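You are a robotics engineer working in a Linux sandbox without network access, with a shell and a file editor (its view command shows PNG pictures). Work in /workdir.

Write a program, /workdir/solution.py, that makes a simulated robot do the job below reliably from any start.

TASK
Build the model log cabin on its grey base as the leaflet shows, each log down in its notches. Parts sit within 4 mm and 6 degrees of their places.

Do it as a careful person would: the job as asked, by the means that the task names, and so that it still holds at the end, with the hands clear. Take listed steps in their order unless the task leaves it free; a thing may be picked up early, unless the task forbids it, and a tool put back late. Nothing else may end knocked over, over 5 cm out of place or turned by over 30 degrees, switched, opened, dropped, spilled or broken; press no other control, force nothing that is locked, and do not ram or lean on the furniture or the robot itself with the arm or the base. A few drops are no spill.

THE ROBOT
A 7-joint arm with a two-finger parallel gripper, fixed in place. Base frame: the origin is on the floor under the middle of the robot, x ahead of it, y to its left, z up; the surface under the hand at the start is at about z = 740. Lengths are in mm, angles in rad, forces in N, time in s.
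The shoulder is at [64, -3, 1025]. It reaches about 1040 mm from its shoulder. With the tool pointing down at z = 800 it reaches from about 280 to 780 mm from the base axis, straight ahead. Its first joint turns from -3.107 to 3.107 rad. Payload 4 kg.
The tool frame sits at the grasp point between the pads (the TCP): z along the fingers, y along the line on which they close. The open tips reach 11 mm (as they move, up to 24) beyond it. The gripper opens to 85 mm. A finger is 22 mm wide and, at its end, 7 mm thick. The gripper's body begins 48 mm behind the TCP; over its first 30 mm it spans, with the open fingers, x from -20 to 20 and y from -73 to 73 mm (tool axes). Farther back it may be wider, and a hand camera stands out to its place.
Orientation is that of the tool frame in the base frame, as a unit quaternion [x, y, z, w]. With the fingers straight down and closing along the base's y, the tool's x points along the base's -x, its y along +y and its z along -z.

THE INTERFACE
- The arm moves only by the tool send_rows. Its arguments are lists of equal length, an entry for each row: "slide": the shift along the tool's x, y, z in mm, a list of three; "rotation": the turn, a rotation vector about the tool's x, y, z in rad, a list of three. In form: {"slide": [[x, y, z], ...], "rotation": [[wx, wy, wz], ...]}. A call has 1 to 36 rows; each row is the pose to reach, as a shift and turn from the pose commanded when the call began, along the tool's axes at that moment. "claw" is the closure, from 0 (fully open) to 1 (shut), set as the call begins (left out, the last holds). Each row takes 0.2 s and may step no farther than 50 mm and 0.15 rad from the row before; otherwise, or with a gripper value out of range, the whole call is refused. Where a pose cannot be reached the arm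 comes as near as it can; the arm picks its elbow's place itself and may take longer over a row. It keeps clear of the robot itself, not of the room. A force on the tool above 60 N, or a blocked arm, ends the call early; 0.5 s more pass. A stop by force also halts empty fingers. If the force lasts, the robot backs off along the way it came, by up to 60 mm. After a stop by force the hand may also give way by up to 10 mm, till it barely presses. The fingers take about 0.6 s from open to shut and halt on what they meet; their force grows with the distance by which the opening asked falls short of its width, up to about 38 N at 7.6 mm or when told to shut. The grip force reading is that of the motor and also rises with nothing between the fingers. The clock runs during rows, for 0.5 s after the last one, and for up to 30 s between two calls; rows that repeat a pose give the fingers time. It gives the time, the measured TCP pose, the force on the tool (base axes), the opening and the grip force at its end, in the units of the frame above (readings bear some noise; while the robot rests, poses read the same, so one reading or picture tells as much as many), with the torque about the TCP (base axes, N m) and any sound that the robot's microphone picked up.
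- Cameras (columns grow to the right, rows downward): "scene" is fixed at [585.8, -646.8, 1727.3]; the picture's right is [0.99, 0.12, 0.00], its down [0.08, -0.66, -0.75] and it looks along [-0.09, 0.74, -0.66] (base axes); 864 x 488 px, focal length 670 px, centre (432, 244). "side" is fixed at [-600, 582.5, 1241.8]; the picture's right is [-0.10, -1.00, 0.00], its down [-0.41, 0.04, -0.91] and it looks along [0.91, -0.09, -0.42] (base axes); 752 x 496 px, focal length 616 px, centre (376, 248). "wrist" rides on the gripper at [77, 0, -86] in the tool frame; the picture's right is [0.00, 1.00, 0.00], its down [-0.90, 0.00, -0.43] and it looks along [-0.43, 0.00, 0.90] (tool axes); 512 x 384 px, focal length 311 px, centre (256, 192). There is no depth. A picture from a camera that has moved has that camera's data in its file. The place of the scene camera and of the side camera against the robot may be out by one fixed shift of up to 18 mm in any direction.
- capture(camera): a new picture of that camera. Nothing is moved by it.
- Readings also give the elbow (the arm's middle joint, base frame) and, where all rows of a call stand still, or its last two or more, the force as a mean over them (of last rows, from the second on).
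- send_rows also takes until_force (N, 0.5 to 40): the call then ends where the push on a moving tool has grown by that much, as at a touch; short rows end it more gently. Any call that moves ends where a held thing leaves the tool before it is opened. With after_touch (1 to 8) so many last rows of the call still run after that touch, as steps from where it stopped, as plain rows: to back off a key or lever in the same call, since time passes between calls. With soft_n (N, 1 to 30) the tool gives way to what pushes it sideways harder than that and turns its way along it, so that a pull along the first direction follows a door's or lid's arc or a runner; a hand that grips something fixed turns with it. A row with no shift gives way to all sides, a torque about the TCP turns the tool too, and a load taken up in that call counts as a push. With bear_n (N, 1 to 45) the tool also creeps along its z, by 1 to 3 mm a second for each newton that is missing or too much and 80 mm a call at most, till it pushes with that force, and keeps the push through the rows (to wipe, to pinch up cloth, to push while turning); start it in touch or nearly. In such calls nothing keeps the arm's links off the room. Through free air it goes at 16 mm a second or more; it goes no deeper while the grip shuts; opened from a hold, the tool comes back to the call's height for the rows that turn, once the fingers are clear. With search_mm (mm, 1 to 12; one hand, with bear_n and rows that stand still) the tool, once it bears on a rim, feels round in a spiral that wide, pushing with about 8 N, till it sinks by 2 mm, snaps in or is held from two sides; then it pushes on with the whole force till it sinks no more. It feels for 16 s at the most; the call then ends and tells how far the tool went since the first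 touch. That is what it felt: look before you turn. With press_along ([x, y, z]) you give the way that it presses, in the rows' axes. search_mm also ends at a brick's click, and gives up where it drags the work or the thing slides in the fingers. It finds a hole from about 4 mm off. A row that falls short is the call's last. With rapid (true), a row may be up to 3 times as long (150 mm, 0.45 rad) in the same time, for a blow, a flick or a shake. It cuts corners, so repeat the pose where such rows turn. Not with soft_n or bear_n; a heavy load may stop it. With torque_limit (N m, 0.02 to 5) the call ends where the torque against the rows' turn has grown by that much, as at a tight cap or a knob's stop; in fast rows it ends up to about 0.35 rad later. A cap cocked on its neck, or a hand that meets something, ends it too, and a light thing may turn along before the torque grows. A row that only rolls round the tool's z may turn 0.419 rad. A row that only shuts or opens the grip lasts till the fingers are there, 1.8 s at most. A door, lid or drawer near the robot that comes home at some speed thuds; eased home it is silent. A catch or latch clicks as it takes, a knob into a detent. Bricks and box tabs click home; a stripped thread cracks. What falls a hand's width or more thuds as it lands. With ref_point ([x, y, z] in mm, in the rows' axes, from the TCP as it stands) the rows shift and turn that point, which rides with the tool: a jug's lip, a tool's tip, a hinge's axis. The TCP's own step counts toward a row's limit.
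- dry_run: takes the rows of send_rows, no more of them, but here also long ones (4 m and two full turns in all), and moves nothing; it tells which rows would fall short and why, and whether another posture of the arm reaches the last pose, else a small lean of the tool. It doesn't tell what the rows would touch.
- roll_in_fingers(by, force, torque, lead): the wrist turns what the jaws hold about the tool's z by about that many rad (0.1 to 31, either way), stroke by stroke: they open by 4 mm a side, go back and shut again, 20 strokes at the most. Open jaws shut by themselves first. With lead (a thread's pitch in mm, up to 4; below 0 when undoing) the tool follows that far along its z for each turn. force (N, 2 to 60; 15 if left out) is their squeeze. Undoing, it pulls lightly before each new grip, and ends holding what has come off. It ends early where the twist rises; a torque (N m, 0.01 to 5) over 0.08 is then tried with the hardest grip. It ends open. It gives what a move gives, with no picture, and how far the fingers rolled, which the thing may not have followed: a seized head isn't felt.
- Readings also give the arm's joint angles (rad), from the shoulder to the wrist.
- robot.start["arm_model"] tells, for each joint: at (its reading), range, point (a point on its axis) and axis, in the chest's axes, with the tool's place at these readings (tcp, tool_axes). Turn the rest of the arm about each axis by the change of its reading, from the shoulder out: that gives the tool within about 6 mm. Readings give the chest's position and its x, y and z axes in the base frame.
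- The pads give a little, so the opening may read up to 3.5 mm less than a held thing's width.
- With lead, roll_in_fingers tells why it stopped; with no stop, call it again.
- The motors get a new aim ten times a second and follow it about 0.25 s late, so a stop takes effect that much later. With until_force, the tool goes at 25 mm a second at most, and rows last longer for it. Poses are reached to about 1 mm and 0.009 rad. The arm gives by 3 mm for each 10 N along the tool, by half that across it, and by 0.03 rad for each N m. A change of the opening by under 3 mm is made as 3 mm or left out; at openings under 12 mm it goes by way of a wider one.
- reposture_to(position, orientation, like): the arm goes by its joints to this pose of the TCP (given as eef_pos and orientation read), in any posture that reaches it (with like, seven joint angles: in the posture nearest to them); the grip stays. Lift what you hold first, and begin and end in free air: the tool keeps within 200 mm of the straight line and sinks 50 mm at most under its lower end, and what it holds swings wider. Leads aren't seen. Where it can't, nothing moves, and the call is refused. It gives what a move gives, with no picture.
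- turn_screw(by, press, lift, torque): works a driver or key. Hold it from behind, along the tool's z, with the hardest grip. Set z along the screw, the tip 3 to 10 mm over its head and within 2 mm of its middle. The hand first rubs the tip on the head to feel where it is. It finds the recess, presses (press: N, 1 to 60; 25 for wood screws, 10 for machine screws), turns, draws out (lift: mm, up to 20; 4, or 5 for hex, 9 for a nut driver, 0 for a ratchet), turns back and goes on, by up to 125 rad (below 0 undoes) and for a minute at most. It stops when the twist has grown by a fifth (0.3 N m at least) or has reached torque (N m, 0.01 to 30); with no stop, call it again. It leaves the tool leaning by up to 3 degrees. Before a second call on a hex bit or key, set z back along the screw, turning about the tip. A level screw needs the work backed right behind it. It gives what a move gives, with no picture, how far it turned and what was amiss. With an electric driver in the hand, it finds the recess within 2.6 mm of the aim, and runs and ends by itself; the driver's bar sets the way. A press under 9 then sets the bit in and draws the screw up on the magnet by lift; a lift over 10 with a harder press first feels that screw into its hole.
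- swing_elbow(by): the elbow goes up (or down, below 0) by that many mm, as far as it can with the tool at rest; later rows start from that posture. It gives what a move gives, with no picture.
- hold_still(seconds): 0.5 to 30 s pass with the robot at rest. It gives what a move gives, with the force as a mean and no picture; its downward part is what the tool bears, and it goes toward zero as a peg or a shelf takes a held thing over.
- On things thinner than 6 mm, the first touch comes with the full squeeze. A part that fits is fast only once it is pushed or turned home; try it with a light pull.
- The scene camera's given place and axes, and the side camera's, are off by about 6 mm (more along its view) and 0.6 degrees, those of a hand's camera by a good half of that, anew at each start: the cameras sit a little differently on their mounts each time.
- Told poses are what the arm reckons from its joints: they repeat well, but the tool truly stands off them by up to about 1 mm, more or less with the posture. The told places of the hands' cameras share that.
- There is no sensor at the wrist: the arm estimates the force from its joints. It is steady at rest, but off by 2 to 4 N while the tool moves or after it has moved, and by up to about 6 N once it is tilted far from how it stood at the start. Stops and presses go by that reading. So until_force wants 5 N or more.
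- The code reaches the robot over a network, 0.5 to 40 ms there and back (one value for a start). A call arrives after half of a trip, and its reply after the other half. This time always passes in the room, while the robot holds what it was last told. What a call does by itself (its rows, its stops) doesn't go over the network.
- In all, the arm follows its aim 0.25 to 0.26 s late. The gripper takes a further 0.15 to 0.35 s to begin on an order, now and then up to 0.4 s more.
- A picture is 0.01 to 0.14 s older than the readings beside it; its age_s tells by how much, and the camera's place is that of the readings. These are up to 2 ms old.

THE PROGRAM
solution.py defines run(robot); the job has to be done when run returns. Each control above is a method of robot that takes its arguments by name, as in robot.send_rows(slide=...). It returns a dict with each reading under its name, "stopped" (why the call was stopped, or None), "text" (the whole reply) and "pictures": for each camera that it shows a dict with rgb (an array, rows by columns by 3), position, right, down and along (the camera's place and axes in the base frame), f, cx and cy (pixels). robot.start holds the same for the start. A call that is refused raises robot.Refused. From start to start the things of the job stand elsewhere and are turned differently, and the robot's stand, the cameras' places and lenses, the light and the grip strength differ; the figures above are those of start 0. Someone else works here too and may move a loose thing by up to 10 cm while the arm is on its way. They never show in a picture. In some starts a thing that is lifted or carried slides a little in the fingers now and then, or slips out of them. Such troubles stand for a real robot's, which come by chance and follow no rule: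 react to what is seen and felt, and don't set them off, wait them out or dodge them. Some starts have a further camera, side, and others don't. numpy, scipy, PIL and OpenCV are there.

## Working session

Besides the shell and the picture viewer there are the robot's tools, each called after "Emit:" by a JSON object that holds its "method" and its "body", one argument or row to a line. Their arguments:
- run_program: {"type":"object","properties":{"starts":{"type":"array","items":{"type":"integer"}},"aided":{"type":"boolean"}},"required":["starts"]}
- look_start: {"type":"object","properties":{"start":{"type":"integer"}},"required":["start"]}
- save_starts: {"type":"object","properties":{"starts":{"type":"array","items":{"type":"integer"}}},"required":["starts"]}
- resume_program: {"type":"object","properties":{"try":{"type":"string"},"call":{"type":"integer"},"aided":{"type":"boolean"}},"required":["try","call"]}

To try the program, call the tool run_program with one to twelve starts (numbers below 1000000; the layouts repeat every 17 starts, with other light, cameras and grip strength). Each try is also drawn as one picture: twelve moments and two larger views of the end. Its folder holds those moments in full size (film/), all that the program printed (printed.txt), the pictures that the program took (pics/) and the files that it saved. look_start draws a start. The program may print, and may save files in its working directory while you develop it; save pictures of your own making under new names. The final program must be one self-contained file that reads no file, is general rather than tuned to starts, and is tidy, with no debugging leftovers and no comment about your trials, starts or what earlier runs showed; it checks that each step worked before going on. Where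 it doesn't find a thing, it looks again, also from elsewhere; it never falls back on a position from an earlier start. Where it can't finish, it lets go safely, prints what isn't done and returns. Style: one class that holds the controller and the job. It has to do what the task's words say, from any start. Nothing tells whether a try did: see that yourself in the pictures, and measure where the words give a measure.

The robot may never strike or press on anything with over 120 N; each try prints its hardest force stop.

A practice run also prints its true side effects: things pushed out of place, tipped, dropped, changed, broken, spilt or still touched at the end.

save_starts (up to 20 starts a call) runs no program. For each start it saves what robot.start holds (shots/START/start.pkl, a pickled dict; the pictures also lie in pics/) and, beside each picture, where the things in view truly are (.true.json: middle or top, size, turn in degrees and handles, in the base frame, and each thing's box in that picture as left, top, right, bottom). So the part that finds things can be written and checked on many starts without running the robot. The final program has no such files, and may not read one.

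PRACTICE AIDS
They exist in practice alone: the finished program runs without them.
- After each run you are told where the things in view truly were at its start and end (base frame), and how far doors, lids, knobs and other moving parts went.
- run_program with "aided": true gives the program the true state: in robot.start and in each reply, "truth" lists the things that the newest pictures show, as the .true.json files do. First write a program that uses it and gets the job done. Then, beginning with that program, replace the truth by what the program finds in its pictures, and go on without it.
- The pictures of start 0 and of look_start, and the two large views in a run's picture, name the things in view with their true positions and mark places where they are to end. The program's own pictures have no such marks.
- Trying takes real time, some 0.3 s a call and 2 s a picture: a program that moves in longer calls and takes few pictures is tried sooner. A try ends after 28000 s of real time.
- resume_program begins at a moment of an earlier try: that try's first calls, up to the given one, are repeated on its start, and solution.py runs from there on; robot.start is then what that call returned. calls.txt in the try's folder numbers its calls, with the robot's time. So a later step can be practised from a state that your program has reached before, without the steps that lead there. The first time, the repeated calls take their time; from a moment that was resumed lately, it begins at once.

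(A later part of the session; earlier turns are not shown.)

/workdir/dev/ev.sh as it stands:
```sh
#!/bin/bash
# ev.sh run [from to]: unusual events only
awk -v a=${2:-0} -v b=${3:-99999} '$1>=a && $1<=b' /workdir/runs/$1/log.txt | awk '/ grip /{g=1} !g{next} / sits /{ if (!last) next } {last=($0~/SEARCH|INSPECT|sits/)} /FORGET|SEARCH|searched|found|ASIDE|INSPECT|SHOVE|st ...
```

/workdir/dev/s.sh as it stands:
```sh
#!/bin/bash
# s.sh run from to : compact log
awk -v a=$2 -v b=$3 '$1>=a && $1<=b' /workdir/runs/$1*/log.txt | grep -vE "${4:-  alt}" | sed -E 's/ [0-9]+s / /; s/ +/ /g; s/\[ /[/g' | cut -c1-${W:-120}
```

Emit:
{"method": "run_program", "body": {
  "starts": [31,32,33,28,30,25],
  "aided": true
}}

```text
start 31: the program ran to its end; ended at 666 s after 391 calls; force stops 0; side effects: none; picture: runs/015_start31/film.png
truly, at the start (base frame, mm): cabin base middle [419.0, 448.0, 752.0], turned -134.0 degrees; cabin door middle [356.0, 223.0, 767.0], turned -59.0 degrees; cross log middle [186.0, 405.0, 751.0], turned 50.0 degrees; cross log middle [132.0, 447.0, 751.0], turned 55.0 degrees; long log middle [410.0, 94.0, 751.0], turned -36.0 degrees; short log middle [687.0, 153.0, 751.0], turned -139.0 degrees; short log middle [558.0, 323.0, 751.0], turned 119.0 degrees; cross log middle [95.0, 496.0, 751.0], turned 41.0 degrees; cross log middle [77.0, 559.0, 751.0], turned 45.0 degrees; long log middle [461.0, 133.0, 751.0], turned -51.0 degrees; short log middle [576.0, 47.0, 751.0], turned 40.0 degrees; short log middle [626.0, -92.0, 751.0], turned 56.0 degrees; cross log middle [48.0, 761.0, 751.0], turned 178.0 degrees; cross log middle [-82.0, 632.0, 751.0], turned -99.0 degrees; long log middle [526.0, 193.0, 751.0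], turned -54.0 degrees; long log middle [759.0, 51.0, 751.0], turned -148.0 degrees
truly, at the end (base frame, mm): cabin base middle [419.0, 448.0, 752.0], turned -134.0 degrees; cabin door middle [389.0, 477.0, 781.0], turned -133.0 degrees; cross log middle [472.0, 494.0, 765.0], turned 136.0 degrees; cross log middle [375.0, 393.0, 765.0], turned 136.0 degrees; long log middle [390.0, 477.0, 820.0], turned 47.0 degrees; short log middle [348.0, 434.0, 798.0], turned -133.0 degrees; short log middle [430.0, 520.0, 776.0], turned 46.0 degrees; cross log middle [472.0, 495.0, 787.0], turned 137.0 degrees; cross log middle [376.0, 393.0, 787.0], turned 136.0 degrees; long log middle [459.0, 411.0, 798.0], turned 46.0 degrees; short log middle [430.0, 520.0, 798.0], turned 46.0 degrees; short log middle [348.0, 434.0, 776.0], turned -134.0 degrees; cross log middle [376.0, 393.0, 809.0], turned 137.0 degrees; cross log middle [472.0, 495.0, 809.0], turned -43.0 degrees; long log middle [458.0, 411.0, 776.0], turned 46.0 degrees; long log middle [460.0, 411.0, 820.0], turned -133.0 degrees
The cabin is built.

start 32: the program ran to its end; ended at 666 s after 394 calls; force stops 0; side effects: none; picture: runs/015_start32/film.png
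truly, at the start (base frame, mm): cabin base middle [601.0, 27.0, 752.0], turned 173.0 degrees; cabin door middle [407.0, -11.0, 767.0], turned -100.0 degrees; cross log middle [406.0, 206.0, 751.0], turned -10.0 degrees; cross log middle [476.0, 283.0, 751.0], turned -2.0 degrees; long log middle [378.0, -246.0, 751.0], turned -87.0 degrees; short log middle [383.0, -421.0, 751.0], turned 54.0 degrees; short log middle [569.0, -328.0, 751.0], turned 147.0 degrees; cross log middle [396.0, 348.0, 751.0], turned -7.0 degrees; cross log middle [618.0, 453.0, 751.0], turned 2.0 degrees; long log middle [435.0, -200.0, 751.0], turned -90.0 degrees; short log middle [323.0, -220.0, 751.0], turned -89.0 degrees; short log middle [559.0, -410.0, 751.0], turned 141.0 degrees; cross log middle [487.0, 563.0, 751.0], turned -169.0 degrees; cross log middle [429.0, 482.0, 751.0], turned 165.0 degrees; long log middle [483.0, -214.0, 751.0], turned -87.0 degrees; long log middle [753.0, -332.0, 751.0], turned -6.0 degrees
truly, at the end (base frame, mm): cabin base middle [601.0, 27.0, 752.0], turned 173.0 degrees; cabin door middle [606.0, 68.0, 781.0], turned 173.0 degrees; cross log middle [670.0, 12.0, 765.0], turned 83.0 degrees; cross log middle [530.0, 29.0, 765.0], turned 83.0 degrees; long log middle [606.0, 68.0, 820.0], turned -7.0 degrees; short log middle [665.0, 61.0, 798.0], turned -7.0 degrees; short log middle [547.0, 75.0, 776.0], turned 173.0 degrees; cross log middle [669.0, 12.0, 787.0], turned 83.0 degrees; cross log middle [531.0, 29.0, 787.0], turned 83.0 degrees; long log middle [594.0, -27.0, 798.0], turned -7.0 degrees; short log middle [665.0, 61.0, 776.0], turned -7.0 degrees; short log middle [548.0, 75.0, 798.0], turned 173.0 degrees; cross log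 middle [531.0, 28.0, 809.0], turned -97.0 degrees; cross log middle [670.0, 12.0, 809.0], turned -97.0 degrees; long log middle [594.0, -27.0, 776.0], turned -7.0 degrees; long log middle [595.0, -28.0, 820.0], turned -7.0 degrees
The cabin is built.

start 33: the program ran to its end; ended at 660 s after 385 calls; force stops 0; side effects: none; picture: runs/015_start33/film.png
truly, at the start (base frame, mm): cabin base middle [763.0, 76.0, 752.0], turned -95.0 degrees; cabin door middle [618.0, 93.0, 767.0], turned -72.0 degrees; cross log middle [630.0, 272.0, 751.0], turned 3.0 degrees; cross log middle [600.0, 328.0, 751.0], turned 4.0 degrees; long log middle [548.0, -185.0, 751.0], turned -97.0 degrees; short log middle [536.0, -328.0, 751.0], turned -23.0 degrees; short log middle [670.0, -142.0, 751.0], turned -101.0 degrees; cross log middle [590.0, 392.0, 751.0], turned -2.0 degrees; cross log middle [604.0, 439.0, 751.0], turned -1.0 degrees; long log middle [845.0, -210.0, 751.0], turned -121.0 degrees; short log middle [624.0, -274.0, 751.0], turned -95.0 degrees; short log middle [673.0, -303.0, 751.0], turned -86.0 degrees; cross log middle [556.0, 480.0, 751.0], turned 1.0 degrees; cross log middle [697.0, 573.0, 751.0], turned 152.0 degrees; long log middle [613.0, -125.0, 751.0], turned -85.0 degrees; long log middle [737.0, -427.0, 751.0], turned -12.0 degrees
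truly, at the end (base frame, mm): cabin base middle [763.0, 76.0, 752.0], turned -95.0 degrees; cabin door middle [722.0, 80.0, 781.0], turned 85.0 degrees; cross log middle [775.0, 145.0, 765.0], turned -5.0 degrees; cross log middle [763.0, 5.0, 765.0], turned -5.0 degrees; long log middle [818.0, 71.0, 798.0], turned -95.0 degrees; short log middle [717.0, 20.0, 798.0], turned -95.0 degrees; short log middle [726.0, 138.0, 776.0], turned 85.0 degrees; cross log middle [776.0, 145.0, 787.0], turned -5.0 degrees; cross log middle [764.0, 6.0, 787.0], turned -5.0 degrees; long log middle [817.0, 71.0, 820.0], turned -95.0 degrees; short log middle [716.0, 20.0, 776.0], turned -95.0 degrees; short log middle [727.0, 138.0, 798.0], turned 85.0 degrees; cross log middle [776.0, 145.0, 809.0], turned -5.0 degrees; cross log middle [764.0, 5.0, 809.0], turned 175.0 degrees; long log middle [817.0, 71.0, 776.0], turned 85.0 degrees; long log middle [722.0, 79.0, 820.0], turned 85.0 degrees
The cabin is built.

start 28: the program ran to its end; ended at 687 s after 383 calls; force stops 0; side effects: none; picture: runs/015_start28/film.png
truly, at the start (base frame, mm): cabin base middle [636.0, 86.0, 752.0], turned -83.0 degrees; cabin door middle [484.0, -55.0, 767.0], turned -101.0 degrees; cross log middle [549.0, 267.0, 751.0], turned 0.0 degrees; cross log middle [494.0, 332.0, 751.0], turned 3.0 degrees; long log middle [376.0, -193.0, 751.0], turned 88.0 degrees; short log middle [541.0, -339.0, 751.0], turned 75.0 degrees; short log middle [802.0, -207.0, 751.0], turned 50.0 degrees; cross log middle [493.0, 395.0, 751.0], turned 0.0 degrees; cross log middle [474.0, 442.0, 751.0], turned -6.0 degrees; long log middle [467.0, -204.0, 751.0], turned -83.0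 degrees; short log middle [641.0, -387.0, 751.0], turned 110.0 degrees; short log middle [413.0, -394.0, 751.0], turned 104.0 degrees; cross log middle [465.0, 645.0, 751.0], turned 28.0 degrees; cross log middle [486.0, 530.0, 751.0], turned 25.0 degrees; long log middle [526.0, -150.0, 751.0], turned -90.0 degrees; long log middle [588.0, -183.0, 751.0], turned -93.0 degrees
truly, at the end (base frame, mm): cabin base middle [636.0, 86.0, 752.0], turned -83.0 degrees; cabin door middle [595.0, 81.0, 781.0], turned -83.0 degrees; cross log middle [634.0, 156.0, 765.0], turned 7.0 degrees; cross log middle [494.0, 332.0, 751.0], turned 3.0 degrees; long log middle [376.0, -193.0, 751.0], turned 88.0 degrees; short log middle [541.0, -339.0, 751.0], turned 75.0 degrees; short log middle [802.0, -207.0, 751.0], turned 50.0 degrees; cross log middle [493.0, 395.0, 751.0], turned 0.0 degrees; cross log middle [474.0, 442.0, 751.0], turned -6.0 degrees; long log middle [467.0, -204.0, 751.0], turned -83.0 degrees; short log middle [641.0, -387.0, 751.0], turned 110.0 degrees; short log middle [413.0, -394.0, 751.0], turned 104.0 degrees; cross log middle [465.0, 645.0, 751.0], turned 28.0 degrees; cross log middle [486.0, 530.0, 751.0], turned 25.0 degrees; long log middle [526.0, -150.0, 751.0], turned -90.0 degrees; long log middle [588.0, -183.0, 751.0], turned -93.0 degrees
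Not finished: the cross log does not go into its place. Not in place: cross log (step 2), short log (step 3), short log (step 3), long log (step 3), cross log (step 4), cross log (step 4), short log (step 5), short log (step 5), long log (step 5), cross log (step 6), cross log (step 6), long log (step 7), long log (step 7), gable (step 8), gable (step 8), beam (step 9), roof (step 10), chimney (step 11).

start 30: the program ran to its end; ended at 932 s after 546 calls; force stops 0; side effects: none; picture: runs/015_start30/film.png
truly, at the start (base frame, mm): cabin base middle [477.0, 425.0, 752.0], turned -50.0 degrees; cabin door middle [381.0, 233.0, 767.0], turned -56.0 degrees; cross log middle [253.0, 423.0, 751.0], turned 45.0 degrees; cross log middle [204.0, 451.0, 751.0], turned 53.0 degrees; long log middle [494.0, 117.0, 751.0], turned -46.0 degrees; short log middle [637.0, 9.0, 751.0], turned 97.0 degrees; short log middle [894.0, 92.0, 751.0], turned 139.0 degrees; cross log middle [196.0, 514.0, 751.0], turned 44.0 degrees; cross log middle [141.0, 534.0, 751.0], turned 44.0 degrees; long log middle [536.0, 132.0, 751.0], turned -45.0 degrees; short log middle [663.0, -110.0, 751.0], turned -55.0 degrees; short log middle [790.0, -63.0, 751.0], turned -2.0 degrees; cross log middle [77.0, 624.0, 751.0], turned -165.0 degrees; cross log middle [-5.0, 692.0, 751.0], turned 41.0 degrees; long log middle [580.0, 196.0, 751.0], turned -40.0 degrees; long log middle [679.0, 215.0, 751.0], turned 119.0 degrees
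truly, at the end (base frame, mm): cabin base middle [477.0, 425.0, 752.0], turned -50.0 degrees; cabin door middle [445.0, 399.0, 781.0], turned -50.0 degrees; cross log middle [437.0, 483.0, 765.0], turned 40.0 degrees; cross log middle [527.0, 376.0, 765.0], turned 40.0 degrees; long log middle [519.0, 459.0, 820.0], turned 130.0 degrees; short log middle [407.0, 444.0, 776.0], turned 130.0 degrees; short log middle [483.0, 353.0, 798.0], turned -50.0 degrees; cross log middle [437.0, 483.0, 787.0], turned 40.0 degrees; cross log middle [527.0, 375.0, 787.0], turned 39.0 degrees; long log middle [446.0, 398.0, 820.0], turned 130.0 degrees; short log middle [483.0, 354.0, 776.0], turned -50.0 degrees; short log middle [408.0, 444.0, 798.0], turned 130.0 degrees; cross log middle [437.0, 483.0, 809.0], turned -140.0 degrees; cross log middle [527.0, 375.0, 809.0], turned 40.0 degrees; long log middle [519.0, 460.0, 776.0], turned 130.0 degrees; long log middle [519.0, 460.0, 798.0], turned -50.0 degrees
Not finished: no chimney is to be found. Not in place: chimney (step 11).

start 25: the program ran to its end; ended at 652 s after 388 calls; force stops 0; side effects: none; picture: runs/015_start25/film.png
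truly, at the start (base frame, mm): cabin base middle [562.0, 102.0, 752.0], turned -97.0 degrees; cabin door middle [426.0, -9.0, 767.0], turned -100.0 degrees; cross log middle [389.0, 210.0, 751.0], turned -63.0 degrees; cross log middle [438.0, 333.0, 751.0], turned 0.0 degrees; long log middle [380.0, -111.0, 751.0], turned -90.0 degrees; short log middle [375.0, -355.0, 751.0], turned -23.0 degrees; short log middle [566.0, -316.0, 751.0], turned 115.0 degrees; cross log middle [416.0, 382.0, 751.0], turned 3.0 degrees; cross log middle [410.0, 474.0, 751.0], turned -28.0 degrees; long log middle [422.0, -150.0, 751.0], turned -90.0 degrees; short log middle [468.0, -232.0, 751.0], turned -82.0 degrees; short log middle [726.0, 5.0, 751.0], turned -104.0 degrees; cross log middle [613.0, 528.0, 751.0], turned -34.0 degrees; cross log middle [483.0, 609.0, 751.0], turned 78.0 degrees; long log middle [577.0, -140.0, 751.0], turned -93.0 degrees; long log middle [524.0, -149.0, 751.0], turned -96.0 degrees
truly, at the end (base frame, mm): cabin base middle [562.0, 102.0, 752.0], turned -97.0 degrees; cabin door middle [521.0, 107.0, 781.0], turned -96.0 degrees; cross log middle [576.0, 171.0, 765.0], turned 173.0 degrees; cross log middle [560.0, 32.0, 765.0], turned -7.0 degrees; long log middle [520.0, 107.0, 820.0], turned 84.0 degrees; short log middle [514.0, 47.0, 798.0], turned -96.0 degrees; short log middle [527.0, 166.0, 798.0], turned 84.0 degrees; cross log middle [576.0, 171.0, 787.0], turned -7.0 degrees; cross log middle [560.0, 31.0, 787.0], turned -6.0 degrees; long log middle [616.0, 97.0, 820.0], turned 84.0 degrees; short log middle [514.0, 48.0, 776.0], turned -96.0 degrees; short log middle [527.0, 166.0, 776.0], turned 84.0 degrees; cross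 log middle [561.0, 32.0, 809.0], turned -6.0 degrees; cross log middle [575.0, 172.0, 809.0], turned -6.0 degrees; long log middle [616.0, 96.0, 776.0], turned 83.0 degrees; long log middle [616.0, 96.0, 798.0], turned 84.0 degrees
The cabin is built.
```

```bash
cd /workdir; for s in 31 32 33 28 30 25; do echo == $s; dev/ev.sh 015_start$s | grep -v "searched \[\]" | head -22; done
```

```text
== 31
382 stop 6: the force on the tool chang err [0.59 0.09 -9.95 0.19 0.46 0.13] F [0.2, 1.2, 2.4] open 
387 down 1.1 0.0 0.05 0.05 0.09
391 end [0.55 -0.7 3.91 0.14 -6.6 0.5 ] 739.69 665.7 []
== 32
385 stop 6: the force on the tool chang err [0.37 0.2 -9.58 0.35 0.5 -0.06] F [0.2, -0.2, -0.7] open
390 down 1.1 0.0 0.2 0.2 0.22
394 end [-0.27 1.26 -1.13 -1.27 -2.43 -1.55] 739.06 666.4 []
== 33
376 stop 6: the force on the tool chang err [1.11 -0.75 -7.35 -0.17 0.03 0.1 ] F [1.5, -0.4, -0.6] o
381 down 1.1 0.0 -0.19 -1.26 -0.27
385 end [-0.12 0.91 1.34 1.9 1.37 1.99] 739.61 660.2 []
== 28
147 FORGET cross log [496.33 331.19 750.16]
159 SEARCH 4 ['cross log']
159 found cross log 0.63 [495.92 331.38 750.14] [-0.01 -0. 1. ]
165 FORGET cross log [496.05 331.29 750.17]
177 SEARCH 4 ['cross log']
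177 found cross log 0.65 [496.21 331.55 749.9 ] [-0. -0.01 1. ]
183 FORGET cross log [496.06 331.38 749.87]
195 SEARCH 4 ['cross log']
195 found cross log 0.62 [496.17 331.46 750.11] [-0.01 -0.01 1. ]
201 FORGET cross log [496.18 331.63 750.09]
213 SEARCH 4 ['cross log']
213 found cross log 0.64 [496.07 331.42 750.38] [-0. -0.01 1. ]
219 FORGET cross log [495.99 331.51 750.36]
231 SEARCH 4 ['cross log']
231 found cross log 0.65 [496.1 331.5 750.04] [-0.01 -0. 1. ]
237 FORGET cross log [496.01 331.42 750.06]
249 SEARCH 4 ['cross log']
249 found cross log 0.64 [496.08 331.4 750.5 ] [-0. -0.01 1. ]
255 FORGET cross log [496.04 331.61 750.48]
267 SEARCH 4 ['cross log']
267 found cross log 0.64 [496.13 331.44 750.31] [-0.01 -0.01 1. ]
273 FORGET cross log [495.73 331.51 750.3 ]
== 30
156 stop 11: the held thing left the to err [-41.92 -63.41 4.96 0.26 0.03 -1.32] F [0.0, -0.8, 0.0] 
156 FORGET cross log [362.46 504.1 811.82]
165 SEARCH 4 ['cross log']
165 found cross log 0.56 [308.27 535.55 750.25] [0. -0. 1.]
165 INSPECT
415 FORGET chimney [481.32 428. 911.11]
423 SEARCH 4 ['chimney']
423 searched ['chimney']
478 SEARCH 27 ['chimney']
478 searched ['chimney']
545 SEARCH 33 ['chimney']
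545 searched ['chimney']
546 end [-2.08 -1.53 1.7 -3.68 -0.4 0.16] 739.06 931.7 ['chimney']
== 25
388 end [0.5 1.52 6.77 -4.25 4.96 -7.97] 738.8 651.8 []
```

```bash
cd /workdir && wc -l src/*.py solution.py && W=150 dev/s.sh 015_start28 100 170 | head -120
```

```text
   161 src/a_geo.py
   226 src/b_parts.py
   384 src/c_vision.py
   178 src/d_motion.py
   302 src/e_look.py
   120 src/f_plan.py
   191 src/g_job.py
     4 src/z_run.py
  1614 solution.py
  3180 total
100 send None err [1.82 -1.21 1.53 0.32 -0.11 0.17] F [0.2, -0.7, 0.9] open 85.2
105 SEARCH 27 ['chimney']
105 tried chimney 0.43 0.21 0.2 0.19 0.19 0.16 0.15 0.14
105 found chimney 0.43 [446.42 87.23 760.33] [0.03 -0.01 1. ]
105 searched []
105 grip door True 0.3 0.0 22
106 elbow 1270.9 1327.3 1329.19 0.47 None
112 send None err [-0.07 1.25 0.15 -0.1 0.01 -0.02] F [1.4, 0.4, 1.0] open 12.1
114 held 0.51 [-0.09 -0.1 1.49 -0.46 0.49 -0.02]
116 held 0.61 [0.08 -0.03 -0.02 -0.03 0.01 -0.01]
116 cabin [-0.04 0.08 0.39 0.02 0. 0.05] 0.58 435.6
118 held 0.73 [0.06 -0.03 0.01 0.03 0. -0.01]
118 cabin [-0.1 0.25 0.38 0.04 -0. 0.04] 0.57 358.88
120 held 0.69 [0.12 0. 0.02 0.11 0. -0. ]
120 down 0.0 0.0 1.01 1.03 1.06
123 cabin [-0.25 -0.39 0.3 0.01 0.02 -0.02] 0.55 674.1
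123 sits door 0.71 [0.07 -0.29 0.09 0.41 0.3 -0.19] 0.24
123 grip cross log True 0.26 0.0 32
124 elbow 1285.0 1332.0 1344.21 0.6 None
130 send None err [0.38 0.13 0.44 0.04 -0.19 -0.2 ] F [0.7, 1.1, 0.4] open 21.9
132 held 0.47 [0.02 -0.33 0.06 0.39 0. 0.05]
134 held 0.47 [0. -0.33 0.08 0.35 0.02 0.06]
134 cabin [0.86 0.42 0.82 -0. -0. -0.18] 0.6 312.01
136 held 0.6 [-0.28 -0.22 1.22 0.74 -0.59 0.05]
136 cabin [0. 0. 0. 0. 0. -0.] 0.41 188.31
138 held 0.59 [-0.11 -0.19 1.28 0.66 -0.54 0.08]
138 down 0.0 0.0 1.9 1.96 2.05
141 cabin [-0.19 -0.14 0.32 0.03 0.01 -0.07] 0.57 480.79
141 sits cross log 0.62 [0.19 -0.36 0.01 0.24 -0.1 0.17] 0.18
141 grip cross log True 0.26 0.0 32
142 elbow 1190.2 1263.9 1296.36 0.1 None
143 send None err [51.6 53.55 -5.17 -0.36 -0.03 -0.96] F [0.0, 1.0, 1.4] open 32.5
145 send None err [51.38 52.57 -36.44 -0.36 -0.03 -0.96] F [0.5, 1.2, 1.8] open 32.8
147 send None err [45.69 49.44 -67.77 0.09 0.1 -0.5 ] F [1.2, 1.5, 1.3] open 32.8
147 FORGET cross log [496.33 331.19 750.16]
148 send None err [45.54 50.92 -58.87 0.32 0.22 -0.5 ] F [0.4, 0.0, -0.6] open 32.8
149 elbow 1175.1 1185.9 1341.95 1.17 None
150 send None err [-20. 66.85 24.01 -1.21 -4.54 33.19] F [0.3, 0.4, 1.1] open 84.8
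152 elbow 1192.0 1192.0 1342.34 0.24 None
155 elbow 1115.1 1381.0 1394.26 0.22 None
158 send None err [-5.21 45.2 -27.58 9.97 3.67 5.31] F [-1.0, 1.2, -0.1] open 84.8
159 SEARCH 4 ['cross log']
159 tried cross log 0.63 0.63 0.63 0.62 0.62 0.61 0.52 0.51
159 found cross log 0.63 [495.92 331.38 750.14] [-0.01 -0. 1. ]
159 searched []
159 grip cross log True 0.26 0.0 32
160 elbow 1320.0 1325.2 1425.47 0.91 None
161 send None err [-48.29 4.45 -96.46 0.16 27.02 -31.7 ] F [-1.0, 1.3, 0.9] open 32.0
163 send None err [-43.71 4.57 -119.72 0.99 25.32 -29.27] F [-1.0, 1.4, 0.8] open 32.0
165 send None err [-40.04 5.4 -146.63 1.37 23.13 -27.37] F [0.4, 1.0, 0.5] open 32.0
165 FORGET cross log [496.05 331.29 750.17]
166 send None err [-67.33 13.2 -141.17 1.39 23.27 -27.26] F [0.4, -0.1, 0.0] open 32.0
167 elbow 1292.9 1397.1 1431.33 1.35 None
168 send None err [-49.3 -15.35 -37.91 -3.91 10.31 3.92] F [-1.6, 0.9, 0.2] open 85.2
170 elbow 1277.0 1288.0 1409.35 0.54 None
```

```bash
cd /workdir && cat src/g_job.py
```

```text
    # ------------------------------------------------------------ handling

    def holding(self):
        """Whether the fingers still have the part; if not, it is given up for lost and the hand is drawn up."""
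        if self.reading['opening'] > self.held.width - 5:
            return True
        part = self.held.part
        part.T, self.held = self.tool() @ self.held.seat, None
        self.shaken = self.shaken or self.by_cabin(part)
        self.forget(part)
        self.rise(70)
        return False

    def grasp(self, grip):
        """Goes down on a part, with two looks on the way, and shuts the fingers. Returns how it sits then, or None."""
        part = grip.part
        planned = part.T @ grip.take
        for back in (38, 0):
            self.review([self.look()], part)
            tool = part.T @ grip.take
            if self.lost or apart(tool, planned)[0] > 5 or apart(tool, planned)[1] > 0.2:
                return None
            self.send(self.path([tool @ pose((0, 0, -back))], 10), touching=not back, until_force=8)
        if (inv(tool) @ self.tool())[2, 3] > -3.5:
            if self.adrift:
                self.send(self.path([self.tool() @ pose((0, 0, -2))]))
            self.fingers(0)
            if abs(self.reading['opening'] - grip.width) < 4.5:
                return inv(grip.held @ untwist(twist(inv(tool) @ self.tool()) * (1, 0, 1, 0, 1, 0)))
            self.fingers(grip.opening)
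        self.forget(part)
        return None

    def pick(self, grip):
        """Takes a part and lifts it. Tells whether it is in the hand."""
        above = grip.part.T @ grip.take @ pose((0, 0, -70))
        if self.travel(above, grip.opening):
            return False
        seat = self.grasp(grip)
        if seat is None:
            self.send(self.path([above]))
            return False
        self.held, start = Record(part=grip.part, width=grip.width, seat=seat, taken=seat), self.aim
        self.rise(35)
        if self.holding() and self.see_held(self.look(), apart(grip.held, grip.take)[1]) < 0.18:
            self.feel([start], 8)
            self.release(grip.opening)
            self.forget(grip.part)
        return self.held is not None

    def release(self, opening):
        """Lets go, backs away and returns the view from there."""
        self.held.part.T, self.held = self.tool() @ self.held.seat, None
        self.fingers(opening)
        self.send(self.path([self.aim @ pose((0, 0, -25)), self.aim @ pose((0, 0, -70))], 20))
        return self.look()

    def put(self, slot):
        """Sets the held part down in a place, with fresh looks on the way; where it sticks, a little beside.

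        Returns the view after letting go, or None.
        """
        part, lead = self.held.part, KINDS[slot.kind].lead
        pattern = [(0, 0), (1, 0), (-1, 0), (0, 1), (0, -1), (1, 1), (-1, -1), (1, -1), (-1, 1), (2, 0), (-2, 0)]
        moves = [(0, 0, lead + 25)] + [(1.1 * x, 1.1 * y, z) for x, y in pattern for z in (lead + 3, 0)]
        for x, y, height in moves:
            way = self.set_down(part, inv(self.held.seat), self.held.width, self.goal(slot))
            if not way:
                return None
            target = self.goal(slot) @ flat(x, y, 0) @ way.against
            tool = target @ inv(self.held.seat)
            if height > lead + 3:
                self.travel(flat(0, 0, height) @ tool)
            elif height:
                clear = flat(0, 0, max(0, height + target[2, 3] - (self.aim @ self.held.seat)[2, 3])) @ self.aim
                self.send(self.path([clear, flat(0, 0, height) @ tool], 15))
            else:
                self.feel([flat(0, 0, lead + 1.5) @ tool, tool], 5)
            if not self.holding():
                return None
            view = self.look()
            self.see_held(view)
            if height:
                self.see_cabin([view], slot.step - 1)
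                continue
            high = (apply(part.T, part.shape.corners) - apply(target, part.shape.corners))[:, 2]
            self.note(' down', x, y, self.tool()[2, 3] - tool[2, 3], high.mean(), high.max())
            if self.tool()[2, 3] - tool[2, 3] < 1.5 or (high.mean() < 3 and high.max() < 4.8):
                return self.release(way.opening)
        self.rise(lead + 20)
        self.shaken = True
        return None

    def put_aside(self):
        """Sets the held part down on a free spot of the table."""
        part = self.held.part
        spot, opening = self.free_spot()
        self.travel(flat(0, 0, 20) @ spot @ inv(self.held.seat))
        if self.holding():
            self.see_held(self.look())
            self.feel([spot @ inv(self.held.seat)], 8)
        if self.held and self.holding():
            view = self.release(opening)
            part.T = resting(part.kind, spot, self.level)
            part.twins = KINDS[part.kind].twins
            part.votes = np.zeros(len(part.twins))
            if not self.confirm([view], part):
                self.forget(part)

    def shove(self, part):
        """Slides a part that can't be grasped to where it can. Tells whether there was a way."""
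        stroke = self.plan_shove(part)
        if stroke:
            tools, opening = stroke
            if not self.travel(flat(0, 0, 20) @ tools[0], opening):
                self.feel(tools[:1], 8)
            if apart(self.aim, tools[0])[0] < 4:
                self.send(self.path(tools[1:], 10, False), touching=True, until_force=15)
            way = (tools[-1] - tools[0])[:3, 3] * (1, 1, 0)
            part.T = flat(*(self.aim[:2, 3] - tools[0][:2, 3]), 0) @ part.T
            self.send(self.path([flat(*(-5 * way / norm(way))) @ self.aim]))
            self.rise(40)
            self.forget(part)
        return bool(stroke)

    def in_the_way(self):
        """The uppermost loose part that lies on the cabin or on another part, or None."""
        strays = [x for x in self.loose() if x.T[2, 3] > resting(x.kind, x.T, self.level)[2, 3] + 4
                  or 0.06 < abs(x.T[2, 0]) < 0.99]
        strays = [x for x in strays if gap(x.shape, x.T, self.others(x)) < 4]
        return max(strays, key=lambda x: x.T[2, 3], default=None)

    def perches(self, slot):
        """Where a gable that lies flat can be stood up by a level hand: on the ends of the top logs, by a free place."""
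        return [Record(kind='gable', step=slot.step, place=flat(19 * np.sign(x.place[0, 3]), 0, 5.5) @ x.place)
                for x in self.slots if x.kind == slot.kind == 'gable' and not x.part]

    def choose_move(self, parts, slot):
        """The grip for one of the parts and the place that it is to go to, which is None for the table."""
        if parts[0].kind == slot.kind:
            fallen = [part for part in parts if abs(part.T[2, 2]) < 0.7]
            moves = [(self.choose_grip(fallen, self.goal(perch)), perch) for perch in self.perches(slot)]
            if not any(grip for grip, _ in moves):
                moves = [(self.choose_grip(parts, self.goal(slot), 4 + 2 * slot.tries), slot)]
            if any(grip for grip, _ in moves):
                return min((move for move in moves if move[0]), key=lambda move: move[0].cost)
        return self.choose_grip(parts, None), None

    def work_on(self, slot):
        """Makes one move toward filling a place: puts a part there, or first where it can be taken better."""
        stray, goal = self.in_the_way(), self.goal(slot)
        parts = [stray] if stray else sorted(self.loose(slot.kind), key=lambda x: norm(x.T[:2, 3] - goal[:2, 3]))
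        if not parts:
            raise Unfinished(f'no {slot.kind} is to be found')
        grip, place = self.choose_move(parts, slot)
        self.note('grip', parts[0], place is slot or bool(place) and 'PERCH', grip and grip.cost, grip and apart(grip.take, grip.held)[1], grip and grip.opening)
        if not grip:
            if not any(map(self.shove, parts)):
                raise Unfinished(f'the {parts[0].kind} cannot be grasped')
        elif self.pick(grip):
            view = place and apart(inv(grip.held), self.held.seat)[0] < 9 and self.put(place)
            if view and not (self.adopt([view], grip.part, slot) if place is slot else self.confirm([view], grip.part)):
                self.forget(grip.part)
            if self.held and self.holding():
                self.put_aside()

    def let_go(self):
        """Leaves what the hand holds on whatever is below, and takes the hand clear."""
        if self.held:
            self.feel([flat(0, 0, -self.height(self.aim)) @ self.aim], 10)
            self.release(self.held.width + 8)
        self.rise(60)

    def build(self):
        try:
            self.take_stock()
            while slot := self.next_slot():
                slot.tries += 1
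                if slot.tries > 14:
                    raise Unfinished(f'the {slot.kind} does not go into its place')
                self.find_missing()
                if self.shaken:
                    self.inspect()
                elif slot is self.next_slot():
                    self.work_on(slot)
            print('The cabin is built.')
        except (Unfinished, self.robot.Refused) as why:
            left = [f'{slot.kind} (step {slot.step})' for slot in self.slots if not slot.part]
            print(f'Not finished: {why}. Not in place: {", ".join(left)}.')
        self.let_go()
```

```bash
cd /workdir && cat src/d_motion.py
```

```text
# ---------------------------------------------------------------- the job

class Unfinished(Exception):
    """The job can't go on."""


class CabinBuilder:
    """Moves the arm, keeps track of the parts and builds the cabin."""

    def __init__(self, robot):
        self.robot, self.reading = robot, robot.start
        joints = np.array(robot.start['arm_model']['point'])
        self.shoulder = np.array(robot.start['chest position']) + (*joints[0, :2], joints[1, 2])
        self.lens, self.bias = np.eye(4), np.zeros(3)
        self.tint, self.outline, self.bearings, self.level = None, None, None, TABLE
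        self.things, self.lost, self.unseen, self.slots = [], [], 0, leaflet_slots()
        self.base, self.held, self.shaken = None, None, False
        picture = robot.start['pictures']['wrist']
        self.mount = pose((0, 0, (inv(told_pose(picture)) @ self.tool() @ MOUNT)[2, 3]))
        self.take_in(picture)
        self.aim, self.adrift = self.tool(), False

    # ------------------------------------------------------------ moving

    def tool(self):
        return pose(self.reading['eef_pos'] + self.bias, Rotation.from_quat(self.reading['orientation']).as_rotvec())

    def send(self, poses, opening=None, touching=False, **options):
        """Runs through the poses, keeping track of the commanded one. Returns why the arm stopped early, or None."""
        if opening is not None:
            options['claw'] = float(np.interp(opening, OPENINGS, CLAWS))
        for first in range(0, len(poses), 36):
            rows = poses[first:first + 36]
            steps = np.array([twist(inv(self.aim) @ T) for T in rows])
            self.reading = self.robot.send_rows(slide=steps[:, :3].tolist(), rotation=steps[:, 3:].tolist(), **options)
            if self.reading['stopped']:
                self.aim, self.adrift = self.tool(), True
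                return self.reading['stopped']
            self.aim = rows[-1]
            if not touching:
                miss = twist(inv(self.aim) @ self.tool())
                self.adrift = self.adrift or norm(miss[:3]) > 3 or norm(miss[3:]) > 0.04
                self.aim, self.adrift = self.aim @ untwist(miss * (1 if self.adrift else 0.15)), False
        return None

    def feel(self, corners, step, force=8):
        """Goes slowly through the corners till the tool meets something."""
        return self.send(self.path(corners, step), touching=True, until_force=force)

    def fingers(self, opening):
        self.send([self.aim] * 2, opening, touching=True)

    def rise(self, height):
        return self.send(self.path([flat(0, 0, height) @ self.aim], 20))

    def polar(self, T):
        """Radius, bearing and height of a tool pose, with its turn and its lean against that bearing."""
        x, y = T[:2, 3] - self.shoulder[:2]
        local = turned(z=-np.arctan2(y, x))[:3, :3] @ T[:3, :3]
        lean = np.cross((0, 0, -1), local[:, 2])
        lean *= np.arctan2(norm(lean), -local[2, 2]) / max(norm(lean), 1e-9)
        return np.r_[np.hypot(x, y), np.arctan2(y, x), T[2, 3], yaw_of(turned(*-lean)[:3, :3] @ local), lean[:2]]

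    def cartesian(self, polar):
        radius, bearing, height, turn, *lean = polar
        return flat(*self.shoulder[:2], height, bearing) @ pose((radius, 0, 0), (*lean, 0)) @ turned(z=turn) @ DOWN

    def bearing(self, point):
        return np.arctan2(*(point[:2] - self.shoulder[:2])[::-1])

    def on_table(self, radius, bearing):
        return np.r_[self.shoulder[:2], self.level] + radius * heading(bearing)

    def posture(self, T):
        """For tool poses, with the elbow up: the wrist's distance, bend and roll, and the elbow's place ahead and up."""
        wrist = T[..., :3, 3] - HAND * T[..., :3, 2] - self.shoulder
        span = norm(wrist)[..., None]
        out = wrist / span
        up = (0, 0, 1) - out * out[..., 2:]
        cosine = np.clip((span ** 2 + FOREARM ** 2 - UPPER_ARM ** 2) / (2 * span * FOREARM), -1, 1)
        forearm = out * cosine - up / norm(up)[..., None] * np.sqrt(1 - cosine ** 2)
        x, y, z = np.moveaxis((forearm[..., None] * T[..., :3, :3]).sum(-2), -1, 0)
        elbow = wrist - FOREARM * forearm
        return (span[..., 0], np.arccos(np.clip(z, -1, 1)), np.abs(np.arctan2(y, x)),
                (elbow * out)[..., :2].sum(-1) / norm(out[..., :2]), elbow[..., 2] + self.shoulder[2])

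    def strain(self, T):
        """What tool poses cost the arm; infinite where it can't take them."""
        span, bend, roll, ahead, _ = self.posture(T)
        cost = 0.1 * roll + ramp(roll, 2.2, 2.7) + 0.5 * ramp(span, SPAN - 20, SPAN) + ramp(-bend, -0.5, -0.25)
        fine = (span < SPAN) & (span > 300) & (bend > 0.25) & (bend < 1.95) & (roll < 2.7) & (ahead > 60)
        return np.where(fine, cost, np.inf)

    def raise_elbow(self):
        """Takes back the elbow's drift to the side."""
        sunk = self.posture(self.aim)[-1] - self.reading['elbow'][2]
        if sunk > 20:
            self.reading = self.robot.swing_elbow(by=float(sunk))

    def within_reach(self, T):
        """The tool pose, drawn toward the shoulder if it lies too far."""
        wrist = T[:3, 3] - HAND * T[:3, 2] - self.shoulder
        most = np.sqrt(max((SPAN + 2) ** 2 - wrist[2] ** 2, 0))
        return flat(*(wrist[:2] * min(0, most / norm(wrist[:2]) - 1)), 0) @ T

    def path(self, corners, step=40.0, pause=True):
        """Rows from the present aim through the corners, on arcs round the robot."""
        rows = [self.aim]
        for corner in corners:
            start = self.polar(rows[-1])
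            change = self.polar(corner) - start
            length = norm(change[:3] * (1, start[0] + max(change[0], 0), 1))
            angle = abs(change[1] + change[3]) + norm(change[4:]) + 0.6 * abs(change[1])
            shares = np.linspace(0, 1, int(max(length / step, angle / 0.13)) + 2)[1:]
            rows += [self.within_reach(self.cartesian(start + change * share)) for share in shares]
            rows += rows[-1:] * pause
        return rows[1:]

    def others(self, *parts):
        """All known things but these and the one in the hand."""
        parts += (self.held.part,) if self.held else ()
        return [x for x in self.things if all(x is not part for part in parts)]

    def bodies(self, T, opening=0):
        """The hand at a tool pose and what it holds, as solids with their poses."""
        hand = [(hand_shape(round(max(opening, self.reading['opening']))), T)]
        return hand + [(self.held.part.shape, T @ self.held.seat)] if self.held else hand

    def height(self, T):
        """How far the hand and what it holds are above the table."""
        return min(lowest(*body) for body in self.bodies(T)) - self.level

    def clearance(self, T, most, opening=0):
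        """The least distance of the hand and what it holds from all things; the leaflet gets a wider berth."""
        things = self.others()
        sheet = [x for x in things if x.kind == 'leaflet']
        for body in self.bodies(T, opening):
            most = min(gap(*body, things, most), gap(*body, sheet, most + 12) - 12)
        return most

    def lowered(self, rows):
        """The rows, each as low as the things below allow."""
        drops = np.zeros(len(rows))
        for i, T in enumerate(rows):
            while self.height(T) - drops[i] >= 45 and self.clearance(flat(0, 0, -drops[i] - 10) @ T, 18) >= 17:
                drops[i] += 10
        return [flat(0, 0, -drop) @ T for drop, T in zip(minimum_filter1d(drops, 3), rows)]

    def travel(self, end, opening=None):
        """Goes to a pose over and round all known things; a part is carried low. Returns why it stopped, or None."""
        most, best = -np.inf, None
        ways = itertools.product((35, 50, 65, 85, 110, 140, 180, 230), (0, 70, 140, 220))
        for height, inward in sorted(ways, key=lambda way: way[0] + way[1] / 5):
            height = height if self.held and not self.unseen else max(height, 75)
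            corners = [flat(0, 0, max(0, height - self.height(T))) @ T for T in (self.aim, end)]
            if inward:
                limit = max(max(self.polar(T)[0] for T in corners) - inward, 400)
                corners[1:1] = [self.cartesian(np.minimum(self.polar(T), (limit, *[np.inf] * 5))) for T in corners]
            rows = self.path(corners, 25, False)[len(self.path(corners[:1], 25, False)) - 1:]
            room = 18.0
            for T in rows[1:]:
                room = min(self.clearance(T, room, opening or 0), self.height(T))
                if room < min(most, 15):
                    break
            if room > most + 1:
                most, best = room, (corners, rows)
            if room >= 15:
                break
        corners, rows = best
        if not self.held:
            self.raise_elbow()
            if opening and self.clearance(self.aim, 5, opening) < 5:
                self.send(self.path(corners[:1]))
            return self.send(self.path(corners + [end]), opening)
        rows = rows if self.unseen else self.lowered(rows)
        return self.send(self.path([rows[0], *rows, rows[-1], end, end], 30, False))
```

```bash
cd /workdir && cat dev/rp.py dev/dbg.py; sed -n 138,152p runs/015_start28/calls.txt | cut -c1-400
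```

```text
from lib import *
class Trace:
    def __init__(s,run):
        s.start,s.log,s.states=pickle.load(open(sorted(glob.glob(f'/workdir/runs/{run}*/trace.pkl'))[0],'rb'))
    def state(s,n,tag=None,first=False):
        c=[x for x in s.states if x['n']<=n and (tag is None or x['tag'].strip()==tag)]
        if first: c=[x for x in c if x['n']==c[-1]['n']]; return c[0]
        return c[-1]
    def reading(s,n):
        for name,k,o in s.log[:n][::-1]:
            if 'opening' in o and name!='capture': return o
        return s.start
    def view(s,n,st=None):
        st=st or s.state(n); name,k,o=s.log[n-1]; assert name=='capture',name
        p=o['pictures']['wrist']; v=make_view(p,s.reading(n)['opening'],st.get('mount',np.eye(4)),st['lens']); v.rgb=p['rgb']; v.colours=colours(v,st['tint']); return v
    def things(s,st):
        L=[]
        for k,T,h,p in st['things']:
            t=thing(k,T); t.held=h; t.place=p; L.append(t)
        return L
    def builder(s,n,st=None):
        st=st or s.state(n); b=CabinBuilder(Record(start=s.start)); b.lens,b.tint,b.level,b.outline=st['lens'],st['tint'],st['level'],st['outline']
        b.things=s.things(st); b.base=next(x for x in b.things if x.kind=='base'); b.reading=s.reading(n); b.aim=b.tool()
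        h=[x for x in b.things if x.held]
        if h: b.held=Record(part=h[0],seat=st['seat'],taken=st['seat'],width=st.get('width') or 22)
        b.bearings=st.get('bearings')
        for sl,(i,m) in zip(b.slots,st.get('slots',[])): sl.part=None if i is None else b.things[i]; sl.meant=m
        return b
    def draw(s,n,k=1.25,st=None):
        st=st or s.state(n); v=s.view(n,st); L=s.things(st)
        im=drawv(v,v.rgb,L,L,k); cv2.putText(im,str(n),(5,18),0,.6,(255,255,0),2); return im
if __name__=='__main__':
    t=Trace(sys.argv[1]); ims=[t.draw(int(n),float(sys.argv[2])) for n in sys.argv[3:]]
    c=2 if len(ims)>1 else 1
    while len(ims)%c: ims.append(ims[0]*0)
    cv2.imwrite('/workdir/tmp/o.png',np.vstack([np.hstack(ims[i:i+c]) for i in range(0,len(ims),c)])[...,::-1])


import pickle, time, sys, traceback
np.set_printoptions(suppress=True, precision=2, linewidth=200)
class Spy:
    def __init__(s, r): s.r=r; s.start=r.start; s.Refused=r.Refused; s.n=0; s.log=[]
    def __getattr__(s, name):
        def call(**k):
            o=getattr(s.r,name)(**k); s.n+=1; s.log.append((name,k,o)); return o
        return call
class Dbg(CabinBuilder):
    f=None
    def out(self,*a):
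        if Dbg.f is None: Dbg.f=open('log.txt','w'); Dbg.t0=time.time(); Dbg.states=[]
        print(f'{self.robot.n} {time.time()-Dbg.t0:.0f}s',*[round(float(x),2) if isinstance(x,(float,np.floating)) else x for x in a],file=Dbg.f,flush=True)
    def state(self,tag):
        import copy
        Dbg.states.append(dict(n=self.robot.n,tag=tag,lens=self.lens,mount=self.mount,tint=self.tint,level=self.level,outline=self.outline,opening=self.reading['opening'],bearings=self.bearings,
            things=[(x.kind,x.T,bool(self.held) and x is self.held.part,x.place) for x in self.things],seat=self.held.seat if self.held else None,width=self.held.width if self.held else None,
            slots=[(next((i for i,x in enumerate(self.things) if x is s.part),None),getattr(s,'meant',None)) for s in self.slots]))
    def note(self,tag,*a):
        a=[x.kind if hasattr(x,'kind') else (x*[1,1,1,57.3,57.3,57.3] if isinstance(x,np.ndarray) and x.shape==(6,) else x) for x in a]
        self.out(tag,*a); self.state(tag)
    def send(self, poses, opening=None, touching=False, **k):
        r=super().send(poses, opening, touching, **k); e=twist(inv(poses[-1])@self.tool())*[1,1,1,57.3,57.3,57.3]
        if r or norm(e[:3])>2.5 or opening==0: self.out('   send',r and r[:45],'err',e,'F',self.reading['ft_force'],'open',self.reading['opening'])
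        snd=[l for l in self.reading['text'].splitlines() if 'sound' in l or 'heard' in l]
        if snd: self.out('   ',*snd)
        return r
    def confirm(self,views,part,*a):
        T=part.T; r=super().confirm(views,part,*a)
        if r is False or r and (apart(T,part.T)[0]>1.5 or apart(T,part.T)[1]>.05): self.note(' confirm',part,r,part.T[:3,3],twist(inv(T)@part.T),self.judge(views,part))
        return r
    def search(self,views):
        self.note('SEARCH',len(views),[k for k in KINDS if self.missing(k)]); super().search(views); self.note('searched',[k for k in KINDS if self.missing(k)])
    def forget(self,part):
        self.note('FORGET',part,part.T[:3,3]); super().forget(part)
    def raise_elbow(self):
        n=self.robot.n; e=self.reading['elbow'][2]; T=self.tool(); super().raise_elbow()
        if self.robot.n>n: self.out('  elbow',e,self.reading['elbow'][2],self.posture(self.aim)[-1],apart(T,self.tool())[0],self.reading['stopped'])
    def put_aside(self):
        self.note('ASIDE'); return super().put_aside()
    def inspect(self):
        self.note('INSPECT'); return super().inspect()
    def shove(self,part):
        self.note('SHOVE'); return super().shove(part)
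def run(robot):
    spy=Spy(robot); b=Dbg(spy); b.out('start')
    try: b.build()
    finally:
        b.state('end'); b.out('end',twist(b.lens)*[1,1,1,1e3,1e3,1e3],b.level,b.reading['t'],[s.kind for s in b.slots if not s.part][:1])
        pickle.dump((robot.start,spy.log,Dbg.states),open('trace.pkl','wb'))
138 234.8 s capture
139 236.5 s send_rows
140 238.4 s send_rows
141 238.4 s capture
142 241.4 s swing_elbow
143 244.0 s send_rows
144 244.0 s capture
145 244.9 s send_rows
146 244.9 s capture
147 246.2 s send_rows
148 247.2 s send_rows
149 248.2 s swing_elbow
150 250.2 s send_rows
151 250.2 s capture
152 251.1 s swing_elbow
```

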